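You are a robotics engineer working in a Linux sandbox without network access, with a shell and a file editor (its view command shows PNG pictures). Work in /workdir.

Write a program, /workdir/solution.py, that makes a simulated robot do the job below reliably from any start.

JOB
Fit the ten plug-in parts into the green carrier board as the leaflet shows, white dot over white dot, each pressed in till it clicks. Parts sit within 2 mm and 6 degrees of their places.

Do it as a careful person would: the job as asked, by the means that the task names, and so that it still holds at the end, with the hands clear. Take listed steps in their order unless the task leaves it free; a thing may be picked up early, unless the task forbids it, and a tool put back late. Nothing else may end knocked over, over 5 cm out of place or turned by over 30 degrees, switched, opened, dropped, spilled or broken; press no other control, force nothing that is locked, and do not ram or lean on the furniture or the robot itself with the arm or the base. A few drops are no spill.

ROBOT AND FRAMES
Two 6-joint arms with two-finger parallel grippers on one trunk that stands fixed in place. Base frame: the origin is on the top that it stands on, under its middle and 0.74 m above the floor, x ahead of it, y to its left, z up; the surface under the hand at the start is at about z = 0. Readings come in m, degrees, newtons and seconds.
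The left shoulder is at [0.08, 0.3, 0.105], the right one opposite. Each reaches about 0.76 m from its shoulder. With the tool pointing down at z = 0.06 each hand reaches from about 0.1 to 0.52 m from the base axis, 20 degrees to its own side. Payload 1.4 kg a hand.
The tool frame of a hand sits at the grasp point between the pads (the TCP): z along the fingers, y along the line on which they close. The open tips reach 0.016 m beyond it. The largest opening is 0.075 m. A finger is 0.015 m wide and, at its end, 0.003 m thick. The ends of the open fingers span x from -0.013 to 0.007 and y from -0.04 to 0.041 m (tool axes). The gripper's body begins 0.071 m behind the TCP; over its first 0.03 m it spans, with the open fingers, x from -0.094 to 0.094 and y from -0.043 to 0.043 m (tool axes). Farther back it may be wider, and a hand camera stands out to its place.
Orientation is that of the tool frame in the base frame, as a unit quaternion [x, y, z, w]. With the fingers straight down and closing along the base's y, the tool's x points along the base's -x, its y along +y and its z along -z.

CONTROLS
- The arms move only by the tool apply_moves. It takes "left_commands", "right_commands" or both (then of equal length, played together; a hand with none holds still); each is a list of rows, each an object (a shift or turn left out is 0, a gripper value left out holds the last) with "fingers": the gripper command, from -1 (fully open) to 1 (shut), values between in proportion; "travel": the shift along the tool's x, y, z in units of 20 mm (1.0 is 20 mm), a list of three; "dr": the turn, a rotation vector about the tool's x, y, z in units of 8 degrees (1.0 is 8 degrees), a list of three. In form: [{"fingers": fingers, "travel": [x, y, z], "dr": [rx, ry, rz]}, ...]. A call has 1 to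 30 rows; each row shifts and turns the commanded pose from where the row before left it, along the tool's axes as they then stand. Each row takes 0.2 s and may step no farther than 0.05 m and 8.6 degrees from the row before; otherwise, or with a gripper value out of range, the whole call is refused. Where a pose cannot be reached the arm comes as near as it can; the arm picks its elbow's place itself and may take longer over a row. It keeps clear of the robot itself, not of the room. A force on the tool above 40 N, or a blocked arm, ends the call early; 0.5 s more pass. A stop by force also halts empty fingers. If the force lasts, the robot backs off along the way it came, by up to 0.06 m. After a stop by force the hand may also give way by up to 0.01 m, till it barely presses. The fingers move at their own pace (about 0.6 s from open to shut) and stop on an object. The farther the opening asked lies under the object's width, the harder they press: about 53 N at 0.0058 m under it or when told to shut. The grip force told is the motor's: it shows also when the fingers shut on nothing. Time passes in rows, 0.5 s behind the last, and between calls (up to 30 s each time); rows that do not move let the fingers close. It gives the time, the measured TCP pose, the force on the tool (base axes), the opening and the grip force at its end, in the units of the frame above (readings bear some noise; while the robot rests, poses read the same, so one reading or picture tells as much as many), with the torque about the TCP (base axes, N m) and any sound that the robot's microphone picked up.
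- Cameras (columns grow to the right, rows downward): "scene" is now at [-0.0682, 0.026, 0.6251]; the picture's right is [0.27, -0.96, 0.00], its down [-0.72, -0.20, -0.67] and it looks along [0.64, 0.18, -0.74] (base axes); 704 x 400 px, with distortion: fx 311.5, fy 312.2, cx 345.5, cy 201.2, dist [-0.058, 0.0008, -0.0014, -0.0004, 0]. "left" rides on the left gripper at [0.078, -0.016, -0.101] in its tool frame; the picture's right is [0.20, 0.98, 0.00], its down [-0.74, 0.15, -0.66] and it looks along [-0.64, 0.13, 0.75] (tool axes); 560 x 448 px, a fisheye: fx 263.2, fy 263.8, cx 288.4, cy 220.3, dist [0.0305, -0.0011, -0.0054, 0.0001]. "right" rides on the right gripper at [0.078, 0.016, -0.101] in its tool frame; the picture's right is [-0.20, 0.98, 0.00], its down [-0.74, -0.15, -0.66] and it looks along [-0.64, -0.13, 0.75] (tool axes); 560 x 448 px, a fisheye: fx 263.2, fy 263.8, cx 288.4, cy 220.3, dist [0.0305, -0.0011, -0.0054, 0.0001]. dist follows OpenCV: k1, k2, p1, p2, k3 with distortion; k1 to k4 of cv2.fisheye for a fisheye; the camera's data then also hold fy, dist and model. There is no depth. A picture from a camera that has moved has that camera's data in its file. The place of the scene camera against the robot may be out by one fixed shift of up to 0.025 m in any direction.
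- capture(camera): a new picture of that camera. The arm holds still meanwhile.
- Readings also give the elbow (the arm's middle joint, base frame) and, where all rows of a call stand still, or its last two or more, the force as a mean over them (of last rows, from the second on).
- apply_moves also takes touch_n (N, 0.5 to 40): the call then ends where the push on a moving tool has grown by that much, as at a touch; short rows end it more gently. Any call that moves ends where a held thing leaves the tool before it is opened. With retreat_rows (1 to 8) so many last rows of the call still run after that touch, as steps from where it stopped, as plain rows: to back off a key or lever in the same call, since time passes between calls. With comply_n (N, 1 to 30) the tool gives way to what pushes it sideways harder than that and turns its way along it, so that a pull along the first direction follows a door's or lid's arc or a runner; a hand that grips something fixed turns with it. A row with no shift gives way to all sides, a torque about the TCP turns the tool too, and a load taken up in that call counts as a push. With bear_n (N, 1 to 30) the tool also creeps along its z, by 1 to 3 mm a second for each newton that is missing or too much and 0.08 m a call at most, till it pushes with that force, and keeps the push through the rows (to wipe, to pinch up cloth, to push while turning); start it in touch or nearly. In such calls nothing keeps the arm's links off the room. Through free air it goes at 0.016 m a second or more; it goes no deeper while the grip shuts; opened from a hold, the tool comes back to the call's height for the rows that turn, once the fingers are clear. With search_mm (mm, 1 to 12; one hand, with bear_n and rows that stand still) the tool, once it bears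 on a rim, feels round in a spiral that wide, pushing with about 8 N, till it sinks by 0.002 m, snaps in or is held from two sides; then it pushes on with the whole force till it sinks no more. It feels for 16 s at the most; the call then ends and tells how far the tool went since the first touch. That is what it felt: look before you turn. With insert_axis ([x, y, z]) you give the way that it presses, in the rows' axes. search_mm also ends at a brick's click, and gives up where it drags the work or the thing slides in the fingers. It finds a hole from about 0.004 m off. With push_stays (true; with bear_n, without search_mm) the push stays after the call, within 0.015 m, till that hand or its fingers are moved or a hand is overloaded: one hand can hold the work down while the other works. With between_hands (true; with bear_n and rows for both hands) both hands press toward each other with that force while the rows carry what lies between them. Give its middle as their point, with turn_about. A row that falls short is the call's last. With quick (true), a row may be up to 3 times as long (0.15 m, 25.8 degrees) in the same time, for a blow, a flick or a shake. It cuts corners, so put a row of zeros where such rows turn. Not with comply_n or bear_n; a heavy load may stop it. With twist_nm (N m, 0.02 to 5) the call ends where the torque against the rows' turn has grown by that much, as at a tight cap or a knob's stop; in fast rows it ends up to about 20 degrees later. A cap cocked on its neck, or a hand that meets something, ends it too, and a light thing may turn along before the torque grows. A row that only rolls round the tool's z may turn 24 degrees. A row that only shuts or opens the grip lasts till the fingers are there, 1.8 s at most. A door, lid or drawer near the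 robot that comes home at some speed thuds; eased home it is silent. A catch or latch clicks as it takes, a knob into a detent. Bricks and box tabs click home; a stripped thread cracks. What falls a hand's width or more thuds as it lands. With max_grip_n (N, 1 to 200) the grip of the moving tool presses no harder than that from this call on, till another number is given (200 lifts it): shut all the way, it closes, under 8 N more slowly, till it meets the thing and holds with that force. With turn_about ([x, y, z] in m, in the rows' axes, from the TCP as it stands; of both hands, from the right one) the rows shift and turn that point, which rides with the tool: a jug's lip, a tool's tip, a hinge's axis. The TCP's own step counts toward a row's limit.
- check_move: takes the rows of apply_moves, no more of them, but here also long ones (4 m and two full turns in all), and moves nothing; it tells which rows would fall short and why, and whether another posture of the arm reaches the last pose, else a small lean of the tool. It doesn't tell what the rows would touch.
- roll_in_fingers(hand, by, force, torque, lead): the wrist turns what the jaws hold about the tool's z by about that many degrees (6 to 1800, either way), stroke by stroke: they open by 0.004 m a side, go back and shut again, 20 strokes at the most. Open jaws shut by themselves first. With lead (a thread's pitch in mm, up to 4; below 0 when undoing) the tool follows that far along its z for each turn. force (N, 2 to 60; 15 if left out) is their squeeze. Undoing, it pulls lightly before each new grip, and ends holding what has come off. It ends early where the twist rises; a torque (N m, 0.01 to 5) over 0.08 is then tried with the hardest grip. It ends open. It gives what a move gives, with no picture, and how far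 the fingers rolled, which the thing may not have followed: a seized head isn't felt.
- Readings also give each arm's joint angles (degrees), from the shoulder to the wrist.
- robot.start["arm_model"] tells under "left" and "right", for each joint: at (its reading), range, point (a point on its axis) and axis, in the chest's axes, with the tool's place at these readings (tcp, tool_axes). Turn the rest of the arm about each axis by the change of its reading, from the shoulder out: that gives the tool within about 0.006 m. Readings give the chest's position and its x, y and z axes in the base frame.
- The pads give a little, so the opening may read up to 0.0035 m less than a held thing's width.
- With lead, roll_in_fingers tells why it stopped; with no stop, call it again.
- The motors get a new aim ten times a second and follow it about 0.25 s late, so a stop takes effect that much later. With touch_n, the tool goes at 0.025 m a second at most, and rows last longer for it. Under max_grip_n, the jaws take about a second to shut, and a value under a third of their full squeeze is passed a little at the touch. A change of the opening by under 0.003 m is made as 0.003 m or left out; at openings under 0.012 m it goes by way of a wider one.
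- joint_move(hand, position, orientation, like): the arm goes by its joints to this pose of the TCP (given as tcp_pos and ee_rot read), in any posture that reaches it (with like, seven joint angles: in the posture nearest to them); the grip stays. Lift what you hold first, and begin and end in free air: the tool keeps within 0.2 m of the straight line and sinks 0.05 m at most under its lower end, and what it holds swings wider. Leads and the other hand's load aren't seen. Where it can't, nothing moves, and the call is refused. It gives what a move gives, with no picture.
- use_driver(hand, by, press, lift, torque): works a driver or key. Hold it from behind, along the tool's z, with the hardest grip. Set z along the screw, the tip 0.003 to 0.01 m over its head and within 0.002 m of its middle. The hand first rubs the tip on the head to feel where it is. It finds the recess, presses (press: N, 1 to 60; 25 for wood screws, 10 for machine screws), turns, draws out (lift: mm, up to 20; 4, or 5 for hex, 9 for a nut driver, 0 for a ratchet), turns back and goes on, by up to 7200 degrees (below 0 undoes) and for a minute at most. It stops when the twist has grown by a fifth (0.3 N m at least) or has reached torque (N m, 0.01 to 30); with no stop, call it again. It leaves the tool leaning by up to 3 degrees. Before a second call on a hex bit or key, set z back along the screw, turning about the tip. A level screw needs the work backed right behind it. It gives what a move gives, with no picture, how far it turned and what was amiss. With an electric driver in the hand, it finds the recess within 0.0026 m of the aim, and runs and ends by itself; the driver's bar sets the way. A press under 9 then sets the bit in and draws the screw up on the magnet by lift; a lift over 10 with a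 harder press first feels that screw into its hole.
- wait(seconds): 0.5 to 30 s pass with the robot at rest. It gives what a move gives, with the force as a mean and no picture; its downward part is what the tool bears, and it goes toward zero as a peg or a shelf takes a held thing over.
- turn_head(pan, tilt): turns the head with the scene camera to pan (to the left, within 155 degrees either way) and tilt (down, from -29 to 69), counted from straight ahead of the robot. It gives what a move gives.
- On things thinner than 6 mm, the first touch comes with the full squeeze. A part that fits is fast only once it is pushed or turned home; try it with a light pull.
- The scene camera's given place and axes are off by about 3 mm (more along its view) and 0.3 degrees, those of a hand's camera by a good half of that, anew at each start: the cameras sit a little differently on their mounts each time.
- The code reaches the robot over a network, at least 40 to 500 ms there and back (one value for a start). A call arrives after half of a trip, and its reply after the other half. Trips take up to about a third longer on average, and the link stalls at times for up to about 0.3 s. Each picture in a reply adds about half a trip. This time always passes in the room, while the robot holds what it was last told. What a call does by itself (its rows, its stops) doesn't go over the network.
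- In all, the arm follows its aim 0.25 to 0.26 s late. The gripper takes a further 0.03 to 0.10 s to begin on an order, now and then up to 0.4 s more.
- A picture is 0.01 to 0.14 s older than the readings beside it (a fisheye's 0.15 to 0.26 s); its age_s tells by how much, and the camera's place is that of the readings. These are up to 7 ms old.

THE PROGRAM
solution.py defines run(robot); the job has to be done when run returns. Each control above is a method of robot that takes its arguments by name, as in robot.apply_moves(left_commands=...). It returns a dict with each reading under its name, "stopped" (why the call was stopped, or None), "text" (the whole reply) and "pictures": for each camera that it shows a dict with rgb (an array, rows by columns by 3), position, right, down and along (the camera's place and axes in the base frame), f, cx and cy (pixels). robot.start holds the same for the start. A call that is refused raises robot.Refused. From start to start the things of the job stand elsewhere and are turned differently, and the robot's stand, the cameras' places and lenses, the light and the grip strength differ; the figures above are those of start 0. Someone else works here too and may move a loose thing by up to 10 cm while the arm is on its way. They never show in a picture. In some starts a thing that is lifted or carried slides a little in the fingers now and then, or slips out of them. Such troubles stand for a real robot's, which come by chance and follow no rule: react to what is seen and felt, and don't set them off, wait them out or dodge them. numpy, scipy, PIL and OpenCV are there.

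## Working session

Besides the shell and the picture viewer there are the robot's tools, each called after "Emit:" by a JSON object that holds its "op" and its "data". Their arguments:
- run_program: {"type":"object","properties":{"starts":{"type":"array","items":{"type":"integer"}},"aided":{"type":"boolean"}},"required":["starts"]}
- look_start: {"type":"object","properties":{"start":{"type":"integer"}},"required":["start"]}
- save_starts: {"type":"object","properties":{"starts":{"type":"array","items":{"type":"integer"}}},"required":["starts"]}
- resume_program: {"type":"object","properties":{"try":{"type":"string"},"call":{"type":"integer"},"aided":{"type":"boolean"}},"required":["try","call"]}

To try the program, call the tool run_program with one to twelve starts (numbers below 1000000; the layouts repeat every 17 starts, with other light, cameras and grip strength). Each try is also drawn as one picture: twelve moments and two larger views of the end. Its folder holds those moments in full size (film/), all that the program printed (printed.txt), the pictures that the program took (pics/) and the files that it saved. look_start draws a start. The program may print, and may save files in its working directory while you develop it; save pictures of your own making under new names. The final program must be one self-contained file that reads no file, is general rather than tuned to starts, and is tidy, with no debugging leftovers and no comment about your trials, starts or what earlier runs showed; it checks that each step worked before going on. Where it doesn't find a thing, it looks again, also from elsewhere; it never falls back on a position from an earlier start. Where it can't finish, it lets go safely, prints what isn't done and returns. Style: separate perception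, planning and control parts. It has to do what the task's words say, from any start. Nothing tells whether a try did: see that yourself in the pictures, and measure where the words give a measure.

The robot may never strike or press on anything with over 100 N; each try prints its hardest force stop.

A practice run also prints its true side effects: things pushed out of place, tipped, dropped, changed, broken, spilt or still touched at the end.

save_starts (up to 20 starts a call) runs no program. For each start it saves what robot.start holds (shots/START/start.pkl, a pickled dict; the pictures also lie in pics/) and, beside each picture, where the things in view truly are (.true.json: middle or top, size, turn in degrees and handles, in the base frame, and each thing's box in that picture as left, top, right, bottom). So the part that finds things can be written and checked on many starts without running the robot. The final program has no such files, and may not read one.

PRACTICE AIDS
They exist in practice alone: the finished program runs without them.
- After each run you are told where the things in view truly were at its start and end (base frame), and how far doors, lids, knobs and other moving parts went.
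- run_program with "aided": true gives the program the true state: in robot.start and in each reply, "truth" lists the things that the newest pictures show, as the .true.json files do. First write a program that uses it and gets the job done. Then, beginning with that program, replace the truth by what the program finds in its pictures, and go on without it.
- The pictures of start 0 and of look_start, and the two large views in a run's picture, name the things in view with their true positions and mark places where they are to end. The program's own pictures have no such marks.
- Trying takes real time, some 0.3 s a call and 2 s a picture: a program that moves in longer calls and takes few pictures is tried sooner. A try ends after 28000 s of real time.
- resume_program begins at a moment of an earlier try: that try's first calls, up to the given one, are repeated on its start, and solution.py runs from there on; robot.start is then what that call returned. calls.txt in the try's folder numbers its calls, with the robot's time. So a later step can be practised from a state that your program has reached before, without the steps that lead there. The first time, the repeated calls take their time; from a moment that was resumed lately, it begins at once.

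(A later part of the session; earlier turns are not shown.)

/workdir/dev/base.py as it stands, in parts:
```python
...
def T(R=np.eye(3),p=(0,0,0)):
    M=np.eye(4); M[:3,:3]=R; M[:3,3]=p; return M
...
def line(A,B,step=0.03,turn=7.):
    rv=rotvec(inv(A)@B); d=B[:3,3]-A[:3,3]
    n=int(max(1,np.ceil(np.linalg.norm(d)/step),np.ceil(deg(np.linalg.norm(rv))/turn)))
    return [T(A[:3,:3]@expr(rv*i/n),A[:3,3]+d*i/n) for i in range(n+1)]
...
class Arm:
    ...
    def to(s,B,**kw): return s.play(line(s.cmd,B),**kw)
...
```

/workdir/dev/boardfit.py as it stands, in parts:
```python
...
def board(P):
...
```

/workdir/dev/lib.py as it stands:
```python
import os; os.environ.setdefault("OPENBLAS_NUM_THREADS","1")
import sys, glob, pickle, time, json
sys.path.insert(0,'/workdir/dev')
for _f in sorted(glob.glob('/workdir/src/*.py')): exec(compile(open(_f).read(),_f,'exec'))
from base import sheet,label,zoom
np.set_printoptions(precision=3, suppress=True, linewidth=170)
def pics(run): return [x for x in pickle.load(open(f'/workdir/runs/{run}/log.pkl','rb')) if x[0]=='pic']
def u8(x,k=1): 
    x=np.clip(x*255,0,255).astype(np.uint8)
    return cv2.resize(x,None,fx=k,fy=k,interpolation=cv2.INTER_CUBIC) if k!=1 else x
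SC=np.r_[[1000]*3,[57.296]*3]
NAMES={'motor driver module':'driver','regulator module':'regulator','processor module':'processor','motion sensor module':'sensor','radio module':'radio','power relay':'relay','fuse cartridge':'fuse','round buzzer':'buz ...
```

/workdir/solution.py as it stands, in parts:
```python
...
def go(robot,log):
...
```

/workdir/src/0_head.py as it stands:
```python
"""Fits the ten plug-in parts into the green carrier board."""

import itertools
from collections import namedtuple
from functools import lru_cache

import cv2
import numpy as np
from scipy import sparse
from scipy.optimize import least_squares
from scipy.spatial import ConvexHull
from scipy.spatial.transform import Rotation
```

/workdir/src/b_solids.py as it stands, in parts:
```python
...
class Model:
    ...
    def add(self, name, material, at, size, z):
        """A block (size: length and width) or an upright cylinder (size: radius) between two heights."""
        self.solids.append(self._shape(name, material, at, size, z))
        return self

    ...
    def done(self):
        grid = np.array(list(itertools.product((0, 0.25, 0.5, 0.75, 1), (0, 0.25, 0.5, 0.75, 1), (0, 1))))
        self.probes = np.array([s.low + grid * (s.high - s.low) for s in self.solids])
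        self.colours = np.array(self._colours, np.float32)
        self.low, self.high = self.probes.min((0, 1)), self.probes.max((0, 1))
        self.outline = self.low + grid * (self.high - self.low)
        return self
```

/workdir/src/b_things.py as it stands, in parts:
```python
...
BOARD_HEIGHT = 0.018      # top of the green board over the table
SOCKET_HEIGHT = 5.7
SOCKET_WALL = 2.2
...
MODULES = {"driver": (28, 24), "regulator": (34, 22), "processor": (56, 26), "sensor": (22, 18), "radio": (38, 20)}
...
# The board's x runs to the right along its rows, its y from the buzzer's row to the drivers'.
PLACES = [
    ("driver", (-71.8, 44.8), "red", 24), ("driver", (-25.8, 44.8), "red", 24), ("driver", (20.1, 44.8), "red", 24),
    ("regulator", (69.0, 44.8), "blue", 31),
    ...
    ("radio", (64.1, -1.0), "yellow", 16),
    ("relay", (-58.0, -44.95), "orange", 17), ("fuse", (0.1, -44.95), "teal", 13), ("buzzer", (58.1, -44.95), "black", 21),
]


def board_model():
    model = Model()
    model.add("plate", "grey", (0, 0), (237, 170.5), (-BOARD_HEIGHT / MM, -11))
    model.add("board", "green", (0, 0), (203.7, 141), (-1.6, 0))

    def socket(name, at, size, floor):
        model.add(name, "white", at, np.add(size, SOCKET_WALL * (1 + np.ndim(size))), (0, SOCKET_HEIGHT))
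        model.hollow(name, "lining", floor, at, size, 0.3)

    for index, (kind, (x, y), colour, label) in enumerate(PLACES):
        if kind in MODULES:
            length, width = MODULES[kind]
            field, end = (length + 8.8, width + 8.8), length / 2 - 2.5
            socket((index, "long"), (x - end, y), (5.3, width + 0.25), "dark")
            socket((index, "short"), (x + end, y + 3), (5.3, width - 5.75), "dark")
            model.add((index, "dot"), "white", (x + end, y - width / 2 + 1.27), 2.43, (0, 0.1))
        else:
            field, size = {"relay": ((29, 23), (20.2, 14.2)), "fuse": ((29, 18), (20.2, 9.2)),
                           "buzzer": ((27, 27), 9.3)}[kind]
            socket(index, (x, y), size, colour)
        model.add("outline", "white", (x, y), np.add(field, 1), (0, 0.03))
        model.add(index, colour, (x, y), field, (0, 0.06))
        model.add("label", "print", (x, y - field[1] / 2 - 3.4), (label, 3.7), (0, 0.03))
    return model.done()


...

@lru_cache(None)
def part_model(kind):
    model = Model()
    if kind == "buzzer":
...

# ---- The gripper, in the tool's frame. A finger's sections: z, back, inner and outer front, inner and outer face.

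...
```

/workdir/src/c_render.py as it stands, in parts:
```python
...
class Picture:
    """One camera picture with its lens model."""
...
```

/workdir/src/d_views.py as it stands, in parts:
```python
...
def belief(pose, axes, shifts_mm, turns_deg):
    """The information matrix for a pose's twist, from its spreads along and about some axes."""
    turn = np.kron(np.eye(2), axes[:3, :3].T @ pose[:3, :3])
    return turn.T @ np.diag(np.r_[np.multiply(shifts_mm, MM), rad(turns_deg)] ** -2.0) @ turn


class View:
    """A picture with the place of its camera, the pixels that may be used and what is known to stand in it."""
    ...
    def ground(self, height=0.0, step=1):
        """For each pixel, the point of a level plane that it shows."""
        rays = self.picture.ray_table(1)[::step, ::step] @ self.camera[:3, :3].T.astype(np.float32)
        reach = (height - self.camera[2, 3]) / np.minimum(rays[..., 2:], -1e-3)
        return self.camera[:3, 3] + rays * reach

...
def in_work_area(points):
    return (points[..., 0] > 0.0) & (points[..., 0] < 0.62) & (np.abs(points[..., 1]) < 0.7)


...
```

```bash
cd /workdir; mkdir -p old/src1 && cp src/*.py old/src1/
cat > src/a_geometry.py <<'EOF'
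# =============================================================================
# GEOMETRY
# =============================================================================

rad, deg, inv, norm = np.radians, np.degrees, np.linalg.inv, np.linalg.norm
MM = 0.001
X, Y, Z = range(3)
UP = np.array([0.0, 0.0, 1.0])


def frame(rotation=np.eye(3), at=(0, 0, 0)):
    pose = np.eye(4)
    pose[:3, :3], pose[:3, 3] = rotation, at
    return pose


def shift(x, y, z):
    return frame(at=(x, y, z))


def spin(axis, angle, at=(0, 0, 0)):
    """A frame turned about one of the axes; many frames for many angles."""
    pose = np.zeros(np.shape(angle) + (4, 4))
    i, j = (axis + 1) % 3, (axis + 2) % 3
    pose[..., axis, axis] = pose[..., 3, 3] = 1
    pose[..., i, i] = pose[..., j, j] = np.cos(angle)
    pose[..., j, i], pose[..., i, j], pose[..., :3, 3] = np.sin(angle), -np.sin(angle), at
    return pose


def place_of(pose):
    return pose[..., :3, 3]


def carry(pose, points):
    """Points taken from a frame into its parent; one set of them for each of many frames."""
    offset = place_of(pose) if pose.ndim == 2 else place_of(pose)[..., None, :]
    return np.asarray(points, float) @ np.swapaxes(pose[..., :3, :3], -1, -2) + offset


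def nudge(pose, twist):
    """The pose after a shift and a turn in its own axes."""
    return pose @ frame(cv2.Rodrigues(np.asarray(twist[3:], float))[0], twist[:3])


def twist_between(a, b):
    step = inv(a) @ b
    return np.concatenate([place_of(step), Rotation.from_matrix(step[..., :3, :3]).as_rotvec()], -1)


def blend(a, b, share):
    return nudge(a, twist_between(a, b) * share)


def gap_between(a, b):
    """The distance and the angle between two poses."""
    twist = twist_between(a, b)
    return norm(twist[:3]), norm(twist[3:])


def raised(pose, height):
    return shift(0, 0, height) @ pose


def heading(pose):
    return np.arctan2(pose[1, 0], pose[0, 0])


def unit(vector):
    return np.asarray(vector, float) / norm(vector)


def span(a, b, spacing):
    return np.linspace(a, b, 2 + int(norm(np.subtract(a, b)) / spacing))
EOF
cat > src/a_kinematics.py <<'EOF'
# =============================================================================
# MODELS: the arms
# =============================================================================

SIDES = {"left": -1, "right": 1}
JOINT_LIMITS = rad([[-148, 173], [-88, 118], [2, 175], [-88, 88], [2, 178], [-118, 118]])
UPPER_ARM, FOREARM, ELBOW_BEND = 0.264, np.hypot(0.06, 0.245), np.arctan2(0.06, 0.245)
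WRIST_TO_TCP = np.array([0.044, 0.0, 0.1663])
TIP = 0.0163              # how far the fingertips reach beyond the TCP
FULL_OPENING = 0.075


def tool_at(at, yaw, pitch=0.0):
    """Fingers down, the camera on the side away from yaw; a pitch above 0 lowers the camera."""
    return spin(Z, yaw, at) @ spin(Y, np.pi - pitch)


def pitch_of(tool):
    return np.arctan2(-tool[..., Z, X], -tool[..., Z, Z])


class Arm:
    """One arm's kinematics. 'Read' poses are those that the robot reckons, 'true' ones are calibrated."""

    def __init__(self, name):
        self.name, self.side = name, SIDES[name]
        self.foot = np.array([0.06, -0.3 * self.side, 0.105])
        right = unit([-self.side * 0.203, 0.979, 0])
        along = unit(np.cross(right, np.cross([-0.643, -self.side * 0.133, 0.754], right)))
        self.mount = frame(np.array([right, np.cross(along, right), along]).T, (0.078, self.side * 0.016, -0.101))
        self.joint_errors, self.tool_error = np.zeros(6), np.eye(4)

    def links(self, joints):
        """The frames of the shoulder, the elbow, the two wrist joints and the tool."""
        q = np.moveaxis(joints, -1, 0)
        shoulder = spin(Z, self.side * q[0], self.foot) @ spin(Y, q[1], (0.02, 0, 0))
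        elbow = shoulder @ spin(Y, q[2], (0, 0, UPPER_ARM))
        wrist = elbow @ spin(Y, q[3], (-0.06, 0, 0.245))
        roll = wrist @ spin(X, self.side * (q[4] - np.pi / 2), (0, 0, 0.074)) @ spin(Z, self.side * q[5])
        return shoulder, elbow, wrist, roll, roll @ shift(*WRIST_TO_TCP)

    def read_pose(self, joints):
        return self.links(joints)[-1]

    def true_pose(self, joints):
        return self.read_pose(joints + self.joint_errors) @ self.tool_error

    def read_joints(self, pose):
        """The joint angles for a read pose, whatever their limits; NaN where it is too far."""
        x, y, z = np.moveaxis(place_of(pose) - pose[..., :3, :3] @ WRIST_TO_TCP - self.foot, -1, 0)
        yaw = np.arctan2(y, x)
        turn = spin(Z, -yaw) @ pose
        pitch = np.arctan2(turn[..., X, Z], turn[..., Z, Z]) % (2 * np.pi)
        out, up = np.hypot(x, y) - 0.02 - 0.074 * np.sin(pitch), z - 0.074 * np.cos(pitch)
        cosine = (out ** 2 + up ** 2 - UPPER_ARM ** 2 - FOREARM ** 2) / (2 * UPPER_ARM * FOREARM)
        bend = np.arccos(np.where(np.abs(cosine) < 0.97, cosine, np.nan))
        shoulder = np.arctan2(out, up) - np.arctan2(FOREARM * np.sin(bend), UPPER_ARM + FOREARM * cosine)
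        return np.stack([self.side * yaw, shoulder, bend + ELBOW_BEND, pitch - shoulder - bend - ELBOW_BEND,
                         np.pi / 2 - self.side * np.arcsin(np.clip(turn[..., Y, Z], -1, 1)),
                         self.side * np.arctan2(turn[..., Y, X], turn[..., Y, Y])], -1)

    def joints_for(self, pose):
        """The joint readings at which the tool truly has this pose."""
        return self.read_joints(pose @ inv(self.tool_error)) - self.joint_errors

    def posture(self, swing, reach, height, roll=0.0):
        """Joint angles with the fingers about down, at some reach from the arm's foot."""
        joints = self.read_joints(tool_at((self.foot[X] + reach, self.foot[Y], height), 0))
        return within_limits(joints + (swing, 0, 0, 0, 0, roll))


def limit_margin(joints):
    return np.nan_to_num(np.minimum(joints - JOINT_LIMITS[:, 0], JOINT_LIMITS[:, 1] - joints).min(-1), nan=-1.0)


def within_limits(joints, margin=rad(2)):
    return np.clip(joints, JOINT_LIMITS[:, 0] + margin, JOINT_LIMITS[:, 1] - margin)
EOF
cat > /tmp/t.py <<'EOF'
import sys; sys.path.insert(0,'/workdir/dev')
from lib import *
s=pickle.load(open('/workdir/shots/0/start.pkl','rb'))
for h in SIDES:
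    a=Arm(h); q=np.delete(rad(s[h+'_joint angles']),2); M=a.read_pose(q); print(place_of(M), s[h+'_tcp_pos'], deg(a.read_joints(M)-q))
    print(place_of(a.read_pose(a.posture(-a.side*rad(80),0.25,0.15))), deg(a.posture(-a.side*rad(80),0.25,0.15)))
print(tool_at((0,0,0),0.0,0.3), pitch_of(tool_at((0,0,0),0.4,0.3)))
print(s['arm_model']['left'])
EOF
python /tmp/t.py
```

```text
[0.398 0.295 0.112] [0.3982, 0.295, 0.1116] [-0. -0.  0. -0.  0. -0.]
[0.103 0.054 0.15 ] [80.     4.943 93.75  81.307 90.     0.   ]
[ 0.399 -0.294  0.12 ] [0.3994, -0.2944, 0.1206] [ 0. -0.  0. -0.  0.  0.]
[ 0.103 -0.546  0.15 ] [-80.      4.943  93.75   81.307  90.      0.   ]
[[-0.955  0.     0.296  0.   ]
 [ 0.     1.     0.     0.   ]
 [-0.296  0.    -0.955  0.   ]
 [ 0.     0.     0.     1.   ]] 0.3
{'at': [0.47, 25.01, 0.0, 77.08, 78.26, 89.43, 0.66], 'range': [[-148.0, 173.0], [-88.0, 118.0], [0.0, 0.0], [2.0, 175.0], [-88.0, 88.0], [2.0, 178.0], [-118.0, 118.0]], 'point': [[0.06, 0.3, -0.0409], [0.08, 0.2998, 0.0], [0.08, 0.2998, 0.0], [0.1916, 0.2989, 0.2393], [0.4437, 0.2968, 0.2467], [0.4828, 0.2966, 0.1724], [0.4431, 0.2965, 0.1374]], 'axis': [[0.0, 0.0, -1.0], [0.0081, 1.0, 0.0], [0.0, 0.0, 0.0], [0.0081, 1.0, 0.0], [0.0081, 1.0, 0.0], [1.0, -0.0081, -0.0061], [0.0062, 0.01, 0.9999]], 'slides': [False, False, False, False, False, False, False], 'tcp': [0.3983, 0.2951, 0.0066], 'tool_axes': [[-1.0, -0.0033, 0.0062], [-0.0034, 0.9999, -0.0099], [-0.0062, -0.01, -0.9999]]}
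```

```bash
cd /workdir/dev; cat partfit.py | head -80; cat pr.py; cat vis.py | sed -n 60,140p
```

```text
from vis import *
from boardfit import gripmask
GAIN=np.float32((0.6,0.5,0.37))
def module(kind,P):
    L,W=MODULES[kind]; m=Model(); z=P['hh']; top=z+P['pt']; col={'driver':'red','regulator':'navy','processor':'black','sensor':'purple','radio':'yellow'}[kind]
    m.add('long','black',(-P['hx'],0),(P['hw'],P['l1']),(0,z)); m.add('short','black',(P['hx'],P['o2']),(P['hw'],P['l2']),(0,z))
    m.add('pcb',col,(0,0),(P['L'],P['W']),(z,top)); m.add('dot','white',(P['dx'],P['dy']),P['dr'],(top,top+0.15))
    blk=lambda n,mat,z0=top: m.add(n,mat,(P[n+'x'],P[n+'y']),(P[n+'a'],P[n+'b']),(z0,top+P[n+'h']))
    cyl=lambda n,mat: m.add(n,mat,(P[n+'x'],P[n+'y']),P[n+'r'],(top,top+P[n+'h']))
    if kind=='driver':
        blk('A','metal')
        for i in range(5): m.add('fin','metal',(P['Ax']+(i-2)*(P['Aa']-P['ft'])/4,P['Ay']),(P['ft'],P['Ab']),(top+P['Ah'],top+P['fh']))
    if kind=='regulator': blk('A','black'); cyl('B','metal'); cyl('C','metal')
    if kind=='processor': blk('A','metal'); blk('B','metal'); blk('C','black')
    if kind=='sensor':
        blk('A','white'); t=top+P['Ah']
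        m.add('arrow','dark',(P['Ax'],P['Ay']-1.8),(2.,6),(t,t+0.1)); m.add_hull('arrow','dark',[(P['Ax']+x,P['Ay']+y,zz) for x,y in ((-3.3,0.5),(3.3,0.5),(0,5.5)) for zz in (t,t+0.1)])
    if kind=='radio': blk('A','metal'); cyl('B','copper')
    return m.done()
def plug(kind,P):
    m=Model()
    if kind=='buzzer':
        m.add('body','black',(0,0),P['r'],(0,P['H'])); m.add('hole','metal',(0,0),P['r2'],(P['H'],P['H']+0.1))
    else:
        a,b=('black','orange') if kind=='relay' else ('teal','teal')
        m.add('plug',a,(0,0),(P['a'],P['b']),(0,P['hh'])); m.add('body',b,(0,0),(P['L'],P['W']),(P['hh'],P['H']))
    return m.done()
def p0(kind):
    if kind=='relay': return dict(a=19.6,b=13.6,hh=7,L=24,W=18,H=25)
    if kind=='fuse': return dict(a=19.6,b=8.6,hh=7,L=22,W=10,H=20)
    if kind=='buzzer': return dict(r=9,H=17,r2=1.8)
    L,W=MODULES[kind]
    P=dict(L=L,W=W,hh=7.,pt=1.6,hx=L/2-2.5,hw=4.7,l1=W-0.4,l2=W-6.4,o2=3,dx=L/2-3,dy=-W/2+3,dr=2.5)
    P.update({'driver':dict(Ax=0,Ay=1.5,Aa=15,Ab=15,Ah=3,ft=1.3,fh=12),
     'regulator':dict(Ax=-5,Ay=1.5,Aa=11,Ab=11,Ah=7,Bx=6,By=4.5,Br=3.7,Bh=11,Cx=6,Cy=-4.5,Cr=3.7,Ch=11),
     'processor':dict(Ax=-2,Ay=1,Aa=24,Ab=19,Ah=3,Bx=18,By=-8,Ba=8,Bb=8,Bh=5,Cx=17,Cy=5,Ca=7,Cb=7,Ch=1.2),
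     'sensor':dict(Ax=0,Ay=0.5,Aa=10,Ab=14,Ah=9),
     'radio':dict(Ax=-4,Ay=0,Aa=15,Ab=15,Ah=3,Bx=10,By=2,Br=3,Bh=11)}[kind])
    return P
def build(kind,P): return (module if kind in MODULES else plug)(kind,P)
NAMES={'motor driver module':'driver','regulator module':'regulator','processor module':'processor','motion sensor module':'sensor','radio module':'radio','power relay':'relay','fuse cartridge':'fuse','round buzzer':'buzzer'}
def rest(kind,yaw,x,y):
    if kind in('relay','fuse'):
        H,W=(25,18) if kind=='relay' else (20,10)
        return frame(rot_z(yaw)@rot_x(np.pi/2),(x,y,W/2000))@shift(0,0,-H/2000)
    return frame(rot_z(yaw),(x,y,0))
def refit(pic,model,pose,usable,sigmas,gain,prior=None):
    p0=pose; Hp=np.diag([1e4]*3+[1e1]*3) if prior is None else prior
    for sg in sigmas:
        win=pic.window(carry(pose,model.outline),12)
        if min(win[2]-win[0],win[3]-win[1])<20: return pose,0
        d=Drawing(pic,[(model,pose)],win,2); us=usable[d.pixels]
        col=d.expected*np.float32(gain)
        if sg<2: col=d.seen_colours(us,col,3)
        m=Match(d,0,pose,col,us,sg)
        if m.count<20: return pose,0
        for it in range(10):
            H,g=m.normal_equations(pose); s=np.linalg.solve(H+Hp,g-Hp@twist_between(p0,pose)); pose=nudge(pose,s)
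            if norm(s[:3])<2e-5: break
    return pose,m.agreement(pose)
def find(pic,us,kind,model,xy,yaws,reach=45):
    best=[]; Ci=inv(pic.given)
    for yaw in yaws:
        pose=Ci@rest(kind,yaw,*xy); win=pic.window(carry(pose,model.outline),5)
        if min(win[2]-win[0],win[3]-win[1])<20: continue
        d=Drawing(pic,[(model,pose)],win,1); big=pic.window(carry(pose,model.outline),reach)
        I=pic.rgb[big[1]:big[3],big[0]:big[2]]; gain=np.median(I[us[big[1]:big[3],big[0]:big[2]]],0)
        S=d.paint(d.expected*gain,1.2); sc=cv2.matchTemplate(I,S,cv2.TM_CCOEFF_NORMED); _,v,_,loc=cv2.minMaxLoc(sc)
        du=np.array(loc)+big[:2]-np.array(win[:2]); c=carry(pose,(model.low+model.high)/2); cw=carry(pic.given,c)
        ray=pic.given[:3,:3]@pic.rays(pic.project(c)+du); o=pic.given[:3,3]; p=o+ray*(cw[2]-o[2])/ray[2]
        best.append((v,Ci@shift(*(p-cw))@pic.given@pose,gain))
    best.sort(key=lambda b:-b[0]); out=[]
    for v,pose,gain in best[:3]:
        out.append(refit(pic,model,pose,us,[3,2,1.2,0.7],gain,np.diag([1/0.01**2]*3+[1/0.06**2]*3)))
    return max(out,key=lambda o:o[1]) if out else (None,0)
if __name__=='__main__':
    data={}
    for run,st in (('005_start6',6),('006_start4',4)):
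        L=pics(run); G={h:gripmask(h,L) for h in SIDE}; th=json.load(open(f'/workdir/shots/{st}/pics/000_scene.true.json'))['things']
        for n,x in enumerate(L):
from partfit import *
cv2.setNumThreads(1)
import os
RUNS=eval(os.environ.get('RUNS',"(('005_start6',6),('006_start4',4))"))
def views_of(kind,P):
    V=[]
    for run,st in RUNS:
        L=pics(run); G={h:gripmask(h,L) for h in SIDE}; th=json.load(open(f'/workdir/shots/{st}/pics/000_scene.true.json'))['things']
        for n,x in enumerate(L):
            if not isinstance(x[4],tuple) or x[4][0]=='fingers' or NAMES[x[4][1]]!=kind: continue
            t=min((t for t in x[5] if t['name']==x[4][1]),key=lambda t:norm(np.subtract(t['centre'],th[x[4][0]]['centre'])))
            pic=Picture(x[2]); us=pic.valid&~G[x[1]]
            pose,a=find(pic,us,kind,build(kind,P),t['centre'][:2],[rad(t['yaw'])],60)
            if a>0.55: V.append([pic,pose,us])
    return V
for kind in sys.argv[1:]:
    f=f'P_{kind}.pkl'; P={**p0(kind),**(pickle.load(open(f,'rb')) if os.path.exists(f) else {})}
    free=[k for k in P if k not in (('L',) if kind!='buzzer' else ('r',))]
    print('=====',kind)
    for rep in range(2):
        V=views_of(kind,P)[:16]; print(len(V))
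        P=refine(lambda P:build(kind,P),P,free,V,4,step=0.25,fine=3,prior=1.5)
    pickle.dump(P,open(f,'wb'))
    sheet(sum([list(c) for c in zip(*[compare(v[0],[(build(kind,P),v[1])],v[2],k=1,size=200)[:2] for v in (V*8)[:8]])],[]),8,f'/workdir/pics/m_{kind}.png')
        n=len(free); HH=np.zeros((n,n)); gg=np.zeros(n); store=[]; tot=[]; cache={}
        for v in views:
            pic,pose,usable,arg=v['pic'],v['pose'],v['usable'],v.get('arg'); others=v.get('others',[])
            if arg not in cache: cache[arg]=(build(P,arg),[(build({**P,k:P[k]+step},arg),build({**P,k:P[k]-step},arg)) for k in free])
            model,alts=cache[arg]
            win=v.get('win') or pic.window(carry(pose,model.outline),8); us=usable[win[1]:win[3],win[0]:win[2]]
            d=Drawing(pic,[(model,pose)]+others,win,fine); col=d.seen_colours(us,d.expected*np.float32(v.get('gain',gain)),1)
            keys=[None]+[(i,t) for i,(m,_) in enumerate([(model,0)]+others) for t in m.tags]; cd=dict(zip(keys,col))
            def bp(m,ps):
                dd=Drawing(pic,[(m,ps)]+others,win,fine)
                kk=[None]+[(i,t) for i,(mm,_) in enumerate([(m,0)]+others) for t in mm.tags]
                return band_pass(dd.paint(np.array([cd.get(k,col[1]) for k in kk]),LENS_BLUR),us,sg)
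            S=bp(model,pose); r=band_pass(pic.rgb[d.pixels],us,sg)-S; ok=~grow(~us,2)&grow(d.cover(0)>0,3)
            J=[(bp(a,pose)-bp(b,pose))[ok].ravel()/(2*step) for a,b in alts]
            sc=np.r_[[2e-4]*3,[2e-4/norm(model.high[:2])*1.5]*3]
            if v.get('fixed'): J+=[0*J[0]]*6
            else: J+=[(bp(model,nudge(pose,e))-bp(model,nudge(pose,-e)))[ok].ravel()/2 for e in np.diag(sc)]
            J=np.array(J); r=r[ok]; s2=(r**2).sum(1); w=np.repeat(1/(1+s2/0.004),3); r=r.ravel(); tot.append(np.sqrt(s2.mean()))
            H=((J*w)@J.T).astype(float)/0.0005/12; g=((J*w)@r).astype(float)/0.0005/12
            if 'prior' in v:
                H[n:,n:]+=v['prior']*sc*sc[:,None]; g[n:]-=sc*(v['prior']@twist_between(v['pose0'],pose))
            Hp=inv(H[n:,n:]+1e-3*np.eye(6)); HH+=H[:n,:n]-H[:n,n:]@Hp@H[n:,:n]; gg+=g[:n]-H[:n,n:]@Hp@g[n:]
            store.append((Hp,g[n:],H[n:,:n],sc))
        HH+=np.eye(n)/prior**2; gg-=np.array([P[k]-P00[k] for k in free])/prior**2
        dx=np.linalg.solve(HH,gg); sd=np.sqrt(np.diag(inv(HH)))
        dx=dx*min(1,2/abs(dx).max())
        for k,x in zip(free,dx): P[k]+=float(x)
        for v,(Hp,g,Hx,sc) in zip(views,store): v['pose']=nudge(v['pose'],Hp@(g-Hx@dx)*sc)
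        print('iter',it,'rms',round(float(np.mean(tot)),4),'max step',round(abs(dx).max(),2),flush=True)
    print(', '.join(f'{k}={P[k]:.2f}'+(f'(±{s:.1f})' if s>0.12 else '') for k,s in zip(free,sd)))
    return P
```

```bash
cd /workdir; git init -q 2>/dev/null; cat > src/e_room.py <<'EOF'
# =============================================================================
# PLANNING: what stands where, and how far a hand stays from it
# =============================================================================

Block = namedtuple("Block", "pose half")     # an oriented box: its middle's frame and half its size
Clearance = namedtuple("Clearance", "things robot table")
FAR = 0.05                                   # clearances beyond this are all alike
LINK_RADIUS = 0.045


def block(pose, low, high):
    return Block(pose @ shift(*np.add(low, high) / 2), np.subtract(high, low) / 2)


ROBOT_RODS = [((0.06, y, -0.1), (0.06, y, 0.10), 0.055) for y in (-0.3, 0.3)] + [
    ((-0.03, 0, -0.1), (-0.03, 0, 0.07), 0.062), ((-0.03, 0, 0.07), (-0.09, 0, 0.6), 0.04)]
ROBOT_BLOCKS = [block(shift(0.06, y, 0), (-0.045, -0.11, -0.1), (0.045, 0.11, 0.018)) for y in (-0.3, 0.3)]


class Part:
    def __init__(self, kind, pose):
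        self.kind, self.pose, self.model = kind, pose, part_model(kind)
        self.bad_holds = set()

    @property
    def middle(self):
        return carry(self.pose, self.model.middle)


class World:
    """All that is known of the work area."""

    def __init__(self, board, leaflet):
        self.board, self.leaflet = board, leaflet
        self.loose, self.seated = [], {}

    def seat(self, place):
        return self.board @ shift(*np.multiply(PLACES[place].at, MM), 0)

    def models(self, but=None):
        """The board and the parts, to be drawn."""
        parts = [(part.model, part.pose) for part in self.loose if part is not but]
        parts += [(part_model(PLACES[place].kind), self.seat(place) @ pose) for place, pose in self.seated.items()]
        return parts + [(board_model(), self.board)]

    def blocks(self, but=None, free_place=None):
        """Boxes round everything but one part and the socket that it goes to."""
        *parts, (board, _) = self.models(but)
        blocks = [block(pose, model.low, model.high) for model, pose in parts]
        blocks += [block(self.board, solid.low, solid.high) for solid in board.solids[:2]]
        for place in set(range(len(PLACES))) - set(self.seated) - {free_place}:
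            outline = part_model(PLACES[place].kind).high[:2] + SOCKET_WALL * MM
            blocks.append(block(self.seat(place), (*-outline, 0), (*outline, SOCKET_HEIGHT * MM)))
        return blocks + [block(self.leaflet, (-0.004, -0.215, -0.1), (0.15, 0.215, 0.305))]


@lru_cache(64)
def gripper_points(opening):
    """Points on the gripper, in the tool's frame (opening in mm)."""
    points = []
    for z in (16.3, 11, 5, -3, -12, -26, -40, -55):
        back, front, outer = (np.interp(-z, (-16.3, 12, 55), v) for v in ((-6.6, -33, -98), (6.6, 13, 22), (3, 8, 26)))
        for x, side, y in itertools.product(span(back, front, 8 if z > -10 else 22), (-1, 1), (0, outer)):
            points.append((x, side * (opening / 2 + (y if x > -50 else y / 2)), z))
    points += itertools.product(span(-95, 28, 35), span(-47, 47, 35), (-70, -100))
    return np.array(points) * MM


def hand_points(arm, opening):
    housing = np.array(list(itertools.product((-14, 0, 14), (-14, 14), (-24, 0)))) * MM
    return np.vstack([gripper_points(2 * round(opening / 2 / MM)), carry(arm.mount, housing),
                      span(place_of(arm.mount), (0, 0, -0.13), 0.025)])


def arm_rods(arm, joints):
    shoulder, elbow, wrist, roll, tool = map(place_of, arm.links(joints + arm.joint_errors))
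    return [(shoulder, elbow, LINK_RADIUS), (elbow, wrist, 0.06), (wrist, roll, 0.06), (roll, tool, 0.09)]


def distance_to_blocks(points, blocks):
    """Each point's distance to the nearest block; below 0 inside one."""
    flat = points.reshape(-1, 3)
    (x, y, z), nearest = flat.T.copy(), np.full(len(flat), 1.0)
    for pose, half in blocks:
        middle, reach = place_of(pose), np.abs(pose[:3, :3]) @ half + FAR + LINK_RADIUS * (half[Z] > 0.1)
        near = np.flatnonzero((np.abs(x - middle[X]) < reach[X]) & (np.abs(y - middle[Y]) < reach[Y])
                              & (z < middle[Z] + reach[Z]))
        outside = np.abs((flat[near] - middle) @ pose[:3, :3]) - half
        nearest[near] = np.minimum(nearest[near], norm(np.maximum(outside, 0), axis=1) + np.minimum(outside.max(1), 0))
    return nearest.reshape(points.shape[:-1])


def distance_to_rod(points, a, b, radius):
    offset, length = points - a, np.subtract(b, a)
    along = np.clip((offset * length).sum(-1) / (length ** 2).sum(-1), 0, 1)
    return norm(offset - along[..., None] * length, axis=-1) - radius


class Room:
    """What one arm has to keep clear of."""

    def __init__(self, arm, blocks, other_arm):
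        self.arm, self.blocks, self.rods = arm, blocks, ROBOT_RODS + other_arm

    def clearance(self, joints, opening, load=np.zeros((0, 3))):
        """How far the arm stays from things, the robot's body and the table, at each of some joint angles."""
        shoulder, elbow, wrist, roll, tool = self.arm.links(joints + self.arm.joint_errors)
        hand = carry(tool @ self.arm.tool_error, np.vstack([load, hand_points(self.arm, opening)]))
        motors = np.concatenate([place_of(wrist)[:, None], carry(roll, [(0, 0, 0), (0, 0, 0.045)])], 1)
        points = np.concatenate([hand, motors], 1)
        radii = np.r_[np.zeros(hand.shape[1]), [LINK_RADIUS] * motors.shape[1]]
        rods = self.rods + [(place_of(shoulder)[:, None], place_of(elbow)[:, None], 0.04)]
        body = [distance_to_rod(points[:, ::-2], *rod) - radii[::-2] for rod in rods]
        body += [distance_to_blocks(hand, ROBOT_BLOCKS)]
        return Clearance(np.minimum((distance_to_blocks(points, self.blocks) - radii).min(1), FAR),
                         np.minimum(np.concatenate(body, 1).min(1), FAR), hand[..., Z].min(1))
EOF
cat > src/e_z_plans.py <<'EOF'
# =============================================================================
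# PLANNING: holds, regrasps and routes
# =============================================================================

Hold = namedtuple("Hold", "tool width plugs cost")   # the tool's pose in the part's frame; fit to plug it in?
Step = namedtuple("Step", "hand number hold target final")

APPROACH = 0.032                  # the straight way down to a part, a socket or the table
FINGER_ROOM = 0.014               # by how much the jaws open beyond a part's width
PITCH_RANGE = rad([-35.5, 48.5])  # beyond it the gripper would come too near the table
TURNING_PITCH = rad(38.5)
HALF_TIP = 0.0066


def holds_along(closing, approach, tip, width, plugs, cost):
    """A hold with the camera on either side."""
    return [Hold(frame(np.array([np.cross(y, approach), y, approach]).T, tip - TIP * approach), width * MM, plugs, cost)
            for y in (closing, -closing)]


@lru_cache(None)
def holds_of(kind):
    """The ways to take a part: from above as it stands, and from its sides, to move it or to turn it over."""
    model, axes, holds = part_model(kind), np.eye(3), []
    for angle, width, height, plugs in TOP_GRIPS[kind]:
        closing = spin(Z, rad(angle))[:3, X]
        for lean in rad([0, -18, 18]):
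            tip = UP * (height * MM + HALF_TIP * abs(np.sin(lean)))
            approach = np.sin(lean) * np.cross(closing, UP) - np.cos(lean) * UP
            holds += holds_along(closing, approach, tip, width, plugs and not lean, 2 * abs(lean) + 0.3 * (not plugs))
    for axis, width, middle in SIDE_GRIPS[kind]:
        faces = [sign * axes[other] for other in range(3) if other != axis for sign in (1, -1)]
        for up, lean in itertools.product(faces, [0, -rad(18), rad(18), -TURNING_PITCH, TURNING_PITCH]):
            if up[Z] > 0 and abs(lean) < TURNING_PITCH:
                continue
            approach = np.sin(lean) * np.cross(axes[axis], up) - np.cos(lean) * up
            tip = np.multiply(middle, MM) + 0.004 * approach
            for face in (face for face in faces if -face @ approach > 0.5):
                floor = min(face @ model.low, face @ model.high) + HALF_TIP * norm(np.cross(face, approach))
                tip += face * max(0, floor + 0.002 - face @ tip)
            holds += holds_along(axes[axis], approach, tip, width, False, 0.5 * (lean != 0))
    return holds


def eased(tool):
    """Tool poses with their pitch brought into its range, about the fingertips."""
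    pitch = pitch_of(tool)
    return tool @ spin(Y, pitch - np.clip(pitch, *PITCH_RANGE), (0, 0, TIP)) @ shift(0, 0, -TIP)


def shortfall(value, wanted):
    return np.maximum(1 - value / wanted, 0)


def hold_costs(room, hold, poses, spare=0.0):
    """How awkward a hold is at each of some poses of the part; infinite where it can't be had with room to spare."""
    tools, costs = poses @ hold.tool, np.full(len(poses), np.inf)
    pitch = pitch_of(tools)
    able = np.flatnonzero((np.abs(tools[:, Z, Y]) < 0.2) & (np.abs(pitch - PITCH_RANGE.mean()) < rad(55)))
    tools = eased(tools[able])
    joints = room.arm.joints_for(tools)
    margin = np.minimum(limit_margin(joints), limit_margin(room.arm.joints_for(raised(tools, APPROACH))) + rad(2))
    reached = margin > rad(2.5) + 12 * spare
    if reached.any():
        free = room.clearance(joints[reached], hold.width + FINGER_ROOM)
        reach = norm(place_of(tools[reached])[:, :2] - room.arm.foot[:2], axis=1)
        cost = (hold.cost + shortfall(margin[reached], rad(15)) + 3 * shortfall(free.things, 0.02) ** 2
                + 3 * shortfall(free.robot, 0.04) ** 2 + 10 * np.maximum(np.abs(reach - 0.3) - 0.1, 0))
        costs[able[reached]] = np.where((np.minimum(free.things, free.robot) > 0.002 + spare) & (free.table > 0), cost, np.inf)
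    return costs


class Journey:
    """The best way for a part into its socket: at once, or set down and taken anew on the way."""

    REGRASP_COST = 2.5

    def __init__(self, world, part, place, rooms):
        self.world, self.part, self.rooms = world, part, rooms
        self.options = [(name, number, hold) for name in rooms for number, hold in enumerate(holds_of(part.kind))]
        self.seats = world.seat(place) @ spin(Z, np.linspace(0, 2 * np.pi, SYMMETRY[part.kind], endpoint=False))
        self.plugging = self._costs(self.seats)
        self.plugging[[not hold.plugs for _, _, hold in self.options]] = np.inf

    def _costs(self, poses, spare=0.0):
        return np.array([hold_costs(self.rooms[name], hold, poses, spare) for name, _, hold in self.options])

    def _spots(self):
        """Free places on the table between the arms' feet."""
        grid = itertools.product(np.arange(0.12, 0.45, 0.04), np.arange(-0.32, 0.33, 0.04), [0.004])
        spots = np.array([(*self.part.middle[:2], 0.004)] + list(grid))
        free = distance_to_blocks(spots, self.world.blocks(self.part) + ROBOT_BLOCKS)
        spots = spots[free > norm(self.part.model.high[:2]) + 0.018]
        return spots[spread_out(spots, 24)]

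    @cached_property
    def _detours(self):
        """For each option: the cost of going on by way of the table, and where to set the part down."""
        kind, spots = self.part.kind, self._spots()
        faces = [face for face in resting_faces(kind) if face[Z, Z] > 0.9 or self.part.pose[Z, Z] < -0.5
                 or face[Z, :3] @ self.part.pose[Z, :3] > 0.8]
        rests = np.array([spin(Z, yaw, (*spot[:2], 0)) @ face
                          for face in faces for spot in spots for yaw in rad(np.arange(0, 360, 30))])
        costs = self._costs(rests, spare=0.008) + 0.5 * norm(place_of(rests) - self.part.middle, axis=1)
        to_go = self.plugging.min(1)
        for _ in range(4):
            onward = costs + (costs + to_go[:, None]).min(0) + self.REGRASP_COST
            to_go = np.minimum(to_go, onward.min(1))
        return onward.min(1), rests[onward.argmin(1)]

    def next_step(self, favour=None):
        """The hold to take now and where it leads, or None. A favoured step is kept if it is nearly as good."""
        taking = self._costs(self.part.pose[None])[:, 0]
        for i, (name, number, _) in enumerate(self.options):
            taking[i] += np.inf if (name, number) in self.part.bad_holds else 0
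            taking[i] -= 0.3 * (favour is not None and (name, number) == favour[:2])
        direct = self.plugging.min(1)
        if (taking + direct).min() < self.REGRASP_COST + 1:
            detour, rests = np.full(len(direct), np.inf), None
        else:
            detour, rests = self._detours
        total = taking + np.minimum(direct, detour)
        best = total.argmin()
        self.cost = total[best]  # DEBUG
        if not np.isfinite(total[best]):
            return None
        final = direct[best] <= detour[best]
        return Step(*self.options[best], self.seats[self.plugging[best].argmin()] if final else rests[best], final)


def spread_out(points, count):
    """The indices of some points that lie far apart, beginning with the first."""
    chosen, distance = [], np.full(len(points), np.inf)
    for _ in range(min(count, len(points))):
        chosen.append(distance.argmax())
        distance = np.minimum(distance, norm(points - points[chosen[-1]], axis=1))
    return chosen


def lifted(arm, joints, height):
    """Joint angles with the tool at least so high; it leans outward where the wrist can't keep it as it is."""
    tool = arm.true_pose(joints)
    rise = max(height - tool[Z, 3], 0)
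    higher = arm.joints_for(raised(tool, rise))
    if limit_margin(higher) < rad(-5):
        higher = joints - (0, rise / max(norm(place_of(tool)[:2] - arm.foot[:2]), 0.15), 0, 0, 0, 0)
    return within_limits(higher, min(rad(2), max(limit_margin(joints), 0)))


def route(room, start, goal, opening, load=np.zeros((0, 3)), margin=0.016):
    """Joint angles that lead low and clear from one posture to another, or None."""
    arm, best, best_slack = room.arm, None, 0.004 - margin
    base = max(arm.true_pose(np.array([start, goal]))[:, Z, 3])
    for rise, reach in itertools.product((0, 0.015, 0.035, 0.06), (None, 0.34, 0.26, 0.19)):
        height = min(base, 0.12) + rise
        ends = [lifted(arm, q, height) for q in (start, goal)]
        ways = [arm.posture(q[0], reach, height, q[5]) for q in (start, goal)] if reach else []
        stops = [start, ends[0], *ways, ends[1], goal]
        path = np.vstack([start] + [span(a, b, rad(4))[1:] for a, b in zip(stops, stops[1:]) if norm(a - b) > 1e-3])
        free = room.clearance(path, opening, load)
        free = np.minimum(np.minimum(free.things, free.robot), free.table - 0.005)
        way = np.r_[0, np.cumsum(norm(np.diff(place_of(arm.true_pose(path)), axis=0), axis=1))]
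        wanted = np.minimum(np.minimum(free[0] + 0.25 * way, free[-1] + 0.25 * (way[-1] - way)) - 0.002, margin)
        slack = (free - wanted).min()
        if slack >= 0:
            return path[1:]
        if slack > best_slack and free[1:-1].min(initial=FAR) > 0.003:
            best, best_slack = path[1:], slack
    return best
EOF
python - <<'EOF'
import re
p='/workdir/src/b_things.py'; s=open(p).read()
s=s.replace('''PLACES = [
    ("driver", (-71.8''','''Place = namedtuple("Place", "kind at colour label")
PLACES = [Place(*place) for place in (
    ("driver", (-71.8''').replace('''"black", 21),
]
''','''"black", 21))]
''').replace("\ndef board_model","\n@lru_cache(None)\ndef board_model")
s=s.replace('''# ---- The gripper, in''','''# How many ways round a part fits its socket.
SYMMETRY = {**dict.fromkeys(MODULES, 1), "relay": 2, "fuse": 2, "buzzer": 12}

# Grips from above: the direction of closing, width, height of the fingertips, whether they leave the socket free.
TOP_GRIPS = {
    "driver": [(0, 15.1, 11.5, True), (90, 15.1, 11.5, True)],
    "sensor": [(0, 9.5, 10.8, True), (90, 13.6, 10.8, True)],
    "regulator": [(0, 34, 3.5, False), (90, 22, 4.5, True)],
    "processor": [(0, 56, 3.5, False), (90, 26, 4, True)],
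    "radio": [(0, 38, 3.5, False), (90, 20, 4, True)],
    "relay": [(0, 24, 13, True), (90, 18, 13, True)],
    "fuse": [(0, 22, 10, True), (90, 10, 10, True)],
    "buzzer": [(angle, 18, 9, True) for angle in range(0, 180, 30)],
}

# Grips for a part that lies: the axis of closing, width, where the pads go.
SIDE_GRIPS = {
    **{kind: [(X, length, (0, 1, 5.5)), (Y, width, (0, 0, 7))] for kind, (length, width) in MODULES.items()},
    "relay": [(X, 24, (0, 0, 15)), (Y, 18, (0, 0, 15)), (Z, 25, (0, 0, 12.5))],
    "fuse": [(X, 22, (0, 0, 13)), (Y, 10, (0, 0, 13)), (Z, 20, (0, 0, 10))],
    "buzzer": [(X, 18, (0, 0, 8.5)), (Y, 18, (0, 0, 8.5)), (Z, 17, (0, 0, 8.5))],
}


@lru_cache(None)
def resting_faces(kind):
    """The poses of a part that stands, lies on a side, stands on an end or is upside down, over the origin."""
    model, faces = part_model(kind), []
    for turn in [np.eye(4), *spin(X, rad([90, -90])), *spin(Y, rad([90, -90])), spin(X, np.pi)]:
        middle, corners = carry(turn, model.middle), carry(turn, model.outline)
        faces.append(shift(-middle[X], -middle[Y], -corners[:, Z].min()) @ turn)
    return faces


# ---- The gripper, in''')
open(p,'w').write(s)
p='/workdir/src/b_solids.py'; s=open(p).read()
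s=s.replace("        self.outline = self.low + grid * (self.high - self.low)\n","        self.middle, self.outline = (self.low + self.high) / 2, self.low + grid * (self.high - self.low)\n")
open(p,'w').write(s)
p='/workdir/src/0_head.py'; s=open(p).read()
s=s.replace("import lru_cache","import cached_property, lru_cache")
open(p,'w').write(s)
EOF
cat > dev/truth.py <<'EOF'
from lib import *
def things_of(st):
    out=[]
    for c in ('scene','left','right'):
        for t in json.load(open(f'/workdir/shots/{st}/pics/000_{c}.true.json'))['things']:
            if not any(t['centre']==o['centre'] for o in out): out.append(t)
    return out
def true_pose(t):
    k=NAMES[t['name']]; face=resting_faces(k)[1 if t['tilt']>45 else 0]
    return spin(Z,rad(t['yaw']),(*t['centre'][:2],0))@face
def true_leaflet(t):
    return spin(Z,rad(t['yaw']+90),(*t['centre'][:2],0))@shift(-0.0965,0,0)@spin(Y,rad(27))
def scene_board(s):
    pic=Picture(s['pictures']['scene']); v=View(pic,pic.given,pic.valid)
    rel=pic.rgb/v.light; g=v.ground(BOARD_HEIGHT); m=(rel[...,1]>1.6*rel[...,0])&(rel[...,1]>1.2*rel[...,2])&in_work_area(g)&(g[...,0]<0.42)
    c=np.median(g[m],0); guess=spin(Z,-np.pi/2,c)
    best=max((v.fit(board_model(),shift(x,y,0)@guess,belief(guess,guess,[30,30,10],[0.5,0.5,5]),(4,3,2,1,0.6)) for x in (-.015,0,.015) for y in (-.015,0,.015)),key=agreement_of)
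    return spin(Z,heading(best.pose),(*best.pose[:2,3],BOARD_HEIGHT)),best.agreement
def true_world(st):
    f=f'/workdir/dev/board{st}.pkl'
    if not os.path.exists(f): pickle.dump(scene_board(pickle.load(open(f'/workdir/shots/{st}/start.pkl','rb')))[0],open(f,'wb'))
    th=things_of(st); w=World(pickle.load(open(f,'rb')),true_leaflet([t for t in th if t['name']=='leaflet'][0]))
    w.loose=[Part(NAMES[t['name']],true_pose(t)) for t in th if t['name'] in NAMES]
    return w
EOF
cat > dev/plan_test.py <<'EOF'
from truth import *
arms={h:Arm(h) for h in SIDES}
park={h:a.posture(rad(-80),0.22,0.15) for h,a in arms.items()}
for st in eval(sys.argv[1]):
    w=true_world(st); line=[]; t0=time.time(); print('start',st,'board',place_of(w.board),round(deg(heading(w.board))),len(w.loose),'parts')
    now=dict(park)
    for place in [0,1,2,3,4,5,6,9,7,8]:
        kind=PLACES[place].kind; c=[p for p in w.loose if p.kind==kind]
        if not c: line.append(kind+':missing'); continue
        part=c[0]; txt=kind[:4]+':'
        for n in range(6):
            rooms={h:Room(a,w.blocks(part,place),arm_rods(arms[o],park[o])) for (h,a),o in zip(arms.items(),list(arms)[::-1])}
            j=Journey(w,part,place,rooms); s=j.next_step()
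            if s is None: txt+=f'NONE at {part.middle} plug {j.plugging.min():.1f}'; break
            a=arms[s.hand]; t=eased(part.pose@s.hold.tool); t2=eased(s.target@s.hold.tool)
            txt+=f'{s.hand[0]}{deg(pitch_of(t)):.0f}>{deg(pitch_of(t2)):.0f}'.replace('-0>','0>').replace('>-0','>0').replace('0>0','')+(f'({j.cost:.1f})' if n==0 else '')+' '
            q1=a.joints_for(raised(t,APPROACH)); q2=a.joints_for(raised(t2,APPROACH))
            o='left' if s.hand=='right' else 'right'
            if now[o] is not park[o]:
                if route(Room(arms[o],w.blocks(),arm_rods(a,park[s.hand])),now[o],park[o],0.04) is None: txt+='NOPARK '
                now[o]=park[o]
            if route(Room(a,w.blocks(),arm_rods(arms[o],park[o])),now[s.hand],q1,s.hold.width+FINGER_ROOM) is None: txt+='NOROUTE1 '
            if route(Room(a,w.blocks(part),arm_rods(arms[o],park[o])),q1,q2,s.hold.width,carry(inv(s.hold.tool),part.model.outline)) is None: txt+='NOROUTE2 '
            now[s.hand]=q2
            if s.final: w.loose.remove(part); w.seated[place]=inv(w.seat(place))@s.target; break
            part.pose=s.target
        line.append(txt)
    print('   ',' | '.join(line),round(time.time()-t0,1),flush=True)
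EOF
cd dev; timeout 550 python plan_test.py "range(17)"
```

```text
start 0 board [0.309 0.198 0.018] -90 10 parts
    driv:l(0.7)  | driv:l(0.5)  | driv:l(0.6)  | regu:l-36>-36(8.9) l  | proc:l(1.9)  | sens:l(1.1)  | radi:l(2.7)  | buzz:l(2.5)  | rela:NONE at [0.156 0.295 0.009] plug 0.4 | fuse:l(7.8) l48>-36 l  5.3
start 1 board [0.285 0.001 0.018] -90 10 parts
    driv:l(0.7)  | driv:l(3.7)  | driv:r(0.6)  | regu:r48>48(5.4) r  | proc:r(5.0) l  | sens:r(0.9)  | radi:r(5.3) r  | buzz:r(1.1)  | rela:r-36>48(3.9) r  | fuse:l18>18(8.6) l-36>48 l  7.3
start 2 board [0.304 0.277 0.018] -90 10 parts
    driv:l(0.5)  | driv:l(2.5)  | driv:l(0.7)  | regu:l(2.2)  | proc:l(2.9)  | sens:l(0.6)  | radi:l(1.9)  | buzz:l(1.0)  | rela:l-36>48(4.1) l  | fuse:l48>-36(6.1) l  3.1
start 3 board [0.307 0.114 0.018] -90 9 parts
    driv:l(0.5)  | driv:l(0.8)  | driv:r(3.4) l  | regu:l(1.8)  | proc:l(3.9)  | sens:l(2.8)  | radi:l(1.9)  | buzz:l(0.9)  | rela:l(6.5) r-36>48 l  | fuse:missing 4.4
start 4 board [0.33  0.102 0.018] -90 10 parts
    driv:l(2.1)  | driv:l(1.5)  | driv:r(3.4) l  | regu:r(4.8) l  | proc:l(2.3)  | sens:l(0.6)  | radi:r(5.4)  | buzz:r(1.0)  | rela:NONE at [0.436 0.083 0.009] plug 0.4 | fuse:l(8.8) l48>-36 l  6.3
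start 5 board [0.319 0.11  0.018] -90 10 parts
    driv:l38>38(5.0) l  | driv:l48>48(4.7) l  | driv:r(3.4) l  | regu:l38>38(5.7) l  | proc:l(2.0)  | sens:l(0.6)  | radi:l18>18(6.2) l  | buzz:r(1.0)  | rela:r-36>48(4.6) l  | fuse:r48>-36(5.0) l  6.1
start 6 board [ 0.332 -0.019  0.018] -90 10 parts
    driv:r(5.4) l  | driv:l(1.4)  | driv:r(0.9)  | regu:l(8.7) r  | proc:l(1.9)  | sens:l(1.3)  | radi:r(3.4)  | buzz:r(1.1)  | rela:r-36>48(4.3) l  | fuse:l(6.9) l-36>48 l  5.4
start 7 board [ 0.299 -0.007  0.018] -90 10 parts
    driv:l(0.5)  | driv:l-18>-18(6.6) l  | driv:r(0.6)  | regu:l(4.3) r  | proc:r(2.6)  | sens:l(0.9)  | radi:r(2.5)  | buzz:r(0.9)  | rela:r(6.4) r-36>48 r  | fuse:l(7.3) l48>-36 l  7.2
start 8 board [0.309 0.299 0.018] -90 10 parts
    driv:l(0.5)  | driv:l(1.0)  | driv:l(0.5)  | regu:l(2.9)  | proc:l(2.0)  | sens:l(0.6)  | radi:l(4.0)  | buzz:l(0.9)  | rela:r-36>48(3.9) l  | fuse:l48>-36(4.7) l  4.1
start 9 board [0.306 0.078 0.018] -90 10 parts
    driv:l(1.0)  | driv:l(0.5)  | driv:r(3.3) l  | regu:l(5.8) l  | proc:l(1.9)  | sens:l(0.6)  | radi:l(3.1)  | buzz:r(0.9)  | rela:r48>-36(4.0) l  | fuse:l(6.9) l-36>48 l  6.0
start 10 board [0.328 0.006 0.018] -90 10 parts
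    driv:l(0.5)  | driv:l(0.9)  | driv:r(1.7)  | regu:l(4.5) r  | proc:r(4.7) l  | sens:r18>18(5.3) r  | radi:r(1.9)  | buzz:r(1.4)  | rela:r48>-36(4.6) r  | fuse:r48>-36(5.1) r  5.6
start 11 board [0.26  0.105 0.018] -90 9 parts
    driv:l(3.2)  | driv:r(3.3) l  | driver:missing | regu:NONE at [0.106 0.19  0.01 ] plug 1.8 | proc:l(3.4)  | sens:l(0.7)  | radi:l(3.3)  | buzz:r(0.9)  | rela:l(6.4) l48>-36 l  | fuse:l-36>48(5.9) l  6.1
start 12 board [ 0.301 -0.053  0.018] -90 10 parts
    driv:r(1.4)  | driv:r38>38(4.6) r  | driv:r(0.5)  | regu:l(4.7) r  | proc:r(4.4) r  | sens:r(1.1)  | radi:r(4.6) r  | buzz:r(0.9)  | rela:r(9.0) r-36>48 r  | fuse:l48>-36(5.4) l  7.4
start 13 board [0.32  0.157 0.018] -90 10 parts
    driv:l(0.5)  | driv:l(0.5)  | driv:l(1.5)  | regu:l(1.9)  | proc:l(5.9) l  | sens:l(2.5)  | radi:r(5.8) l  | buzz:r(1.9)  | rela:NONE at [0.308 0.272 0.009] plug 0.4 | fuse:l(7.6) r48>-36 l  6.2
start 14 board [0.3   0.09  0.018] -90 10 parts
    driv:l(3.2)  | driv:l(0.5)  | driv:r(3.3) l  | regu:l(5.4) l  | proc:r(4.7) l  | sens:l(1.1)  | radi:r(2.7)  | buzz:r(0.9)  | rela:l48>-36(4.4) l  | fuse:l-36>48(4.4) l  5.7
start 15 board [ 0.317 -0.024  0.018] -90 10 parts
    driv:l(0.6)  | driv:l(1.7)  | driv:r(0.6)  | regu:l(4.9) r  | proc:r48>48(8.1) r  | sens:r38>38(5.6) r  | radi:r(1.9)  | buzz:r(0.9)  | rela:r48>-36(4.9) r  | fuse:l-36>48(4.4) l  5.9
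start 16 board [0.317 0.074 0.018] -90 10 parts
    driv:l(0.5)  | driv:l48>48(4.1) l  | driv:r(3.2) l  | regu:l(2.3)  | proc:r(4.6) l  | sens:l(1.0)  | radi:r(2.3)  | buzz:r(1.0)  | rela:l(6.5) r-36>48 l  | fuse:r18>18(10.1) r-36>48 l  8.2
```

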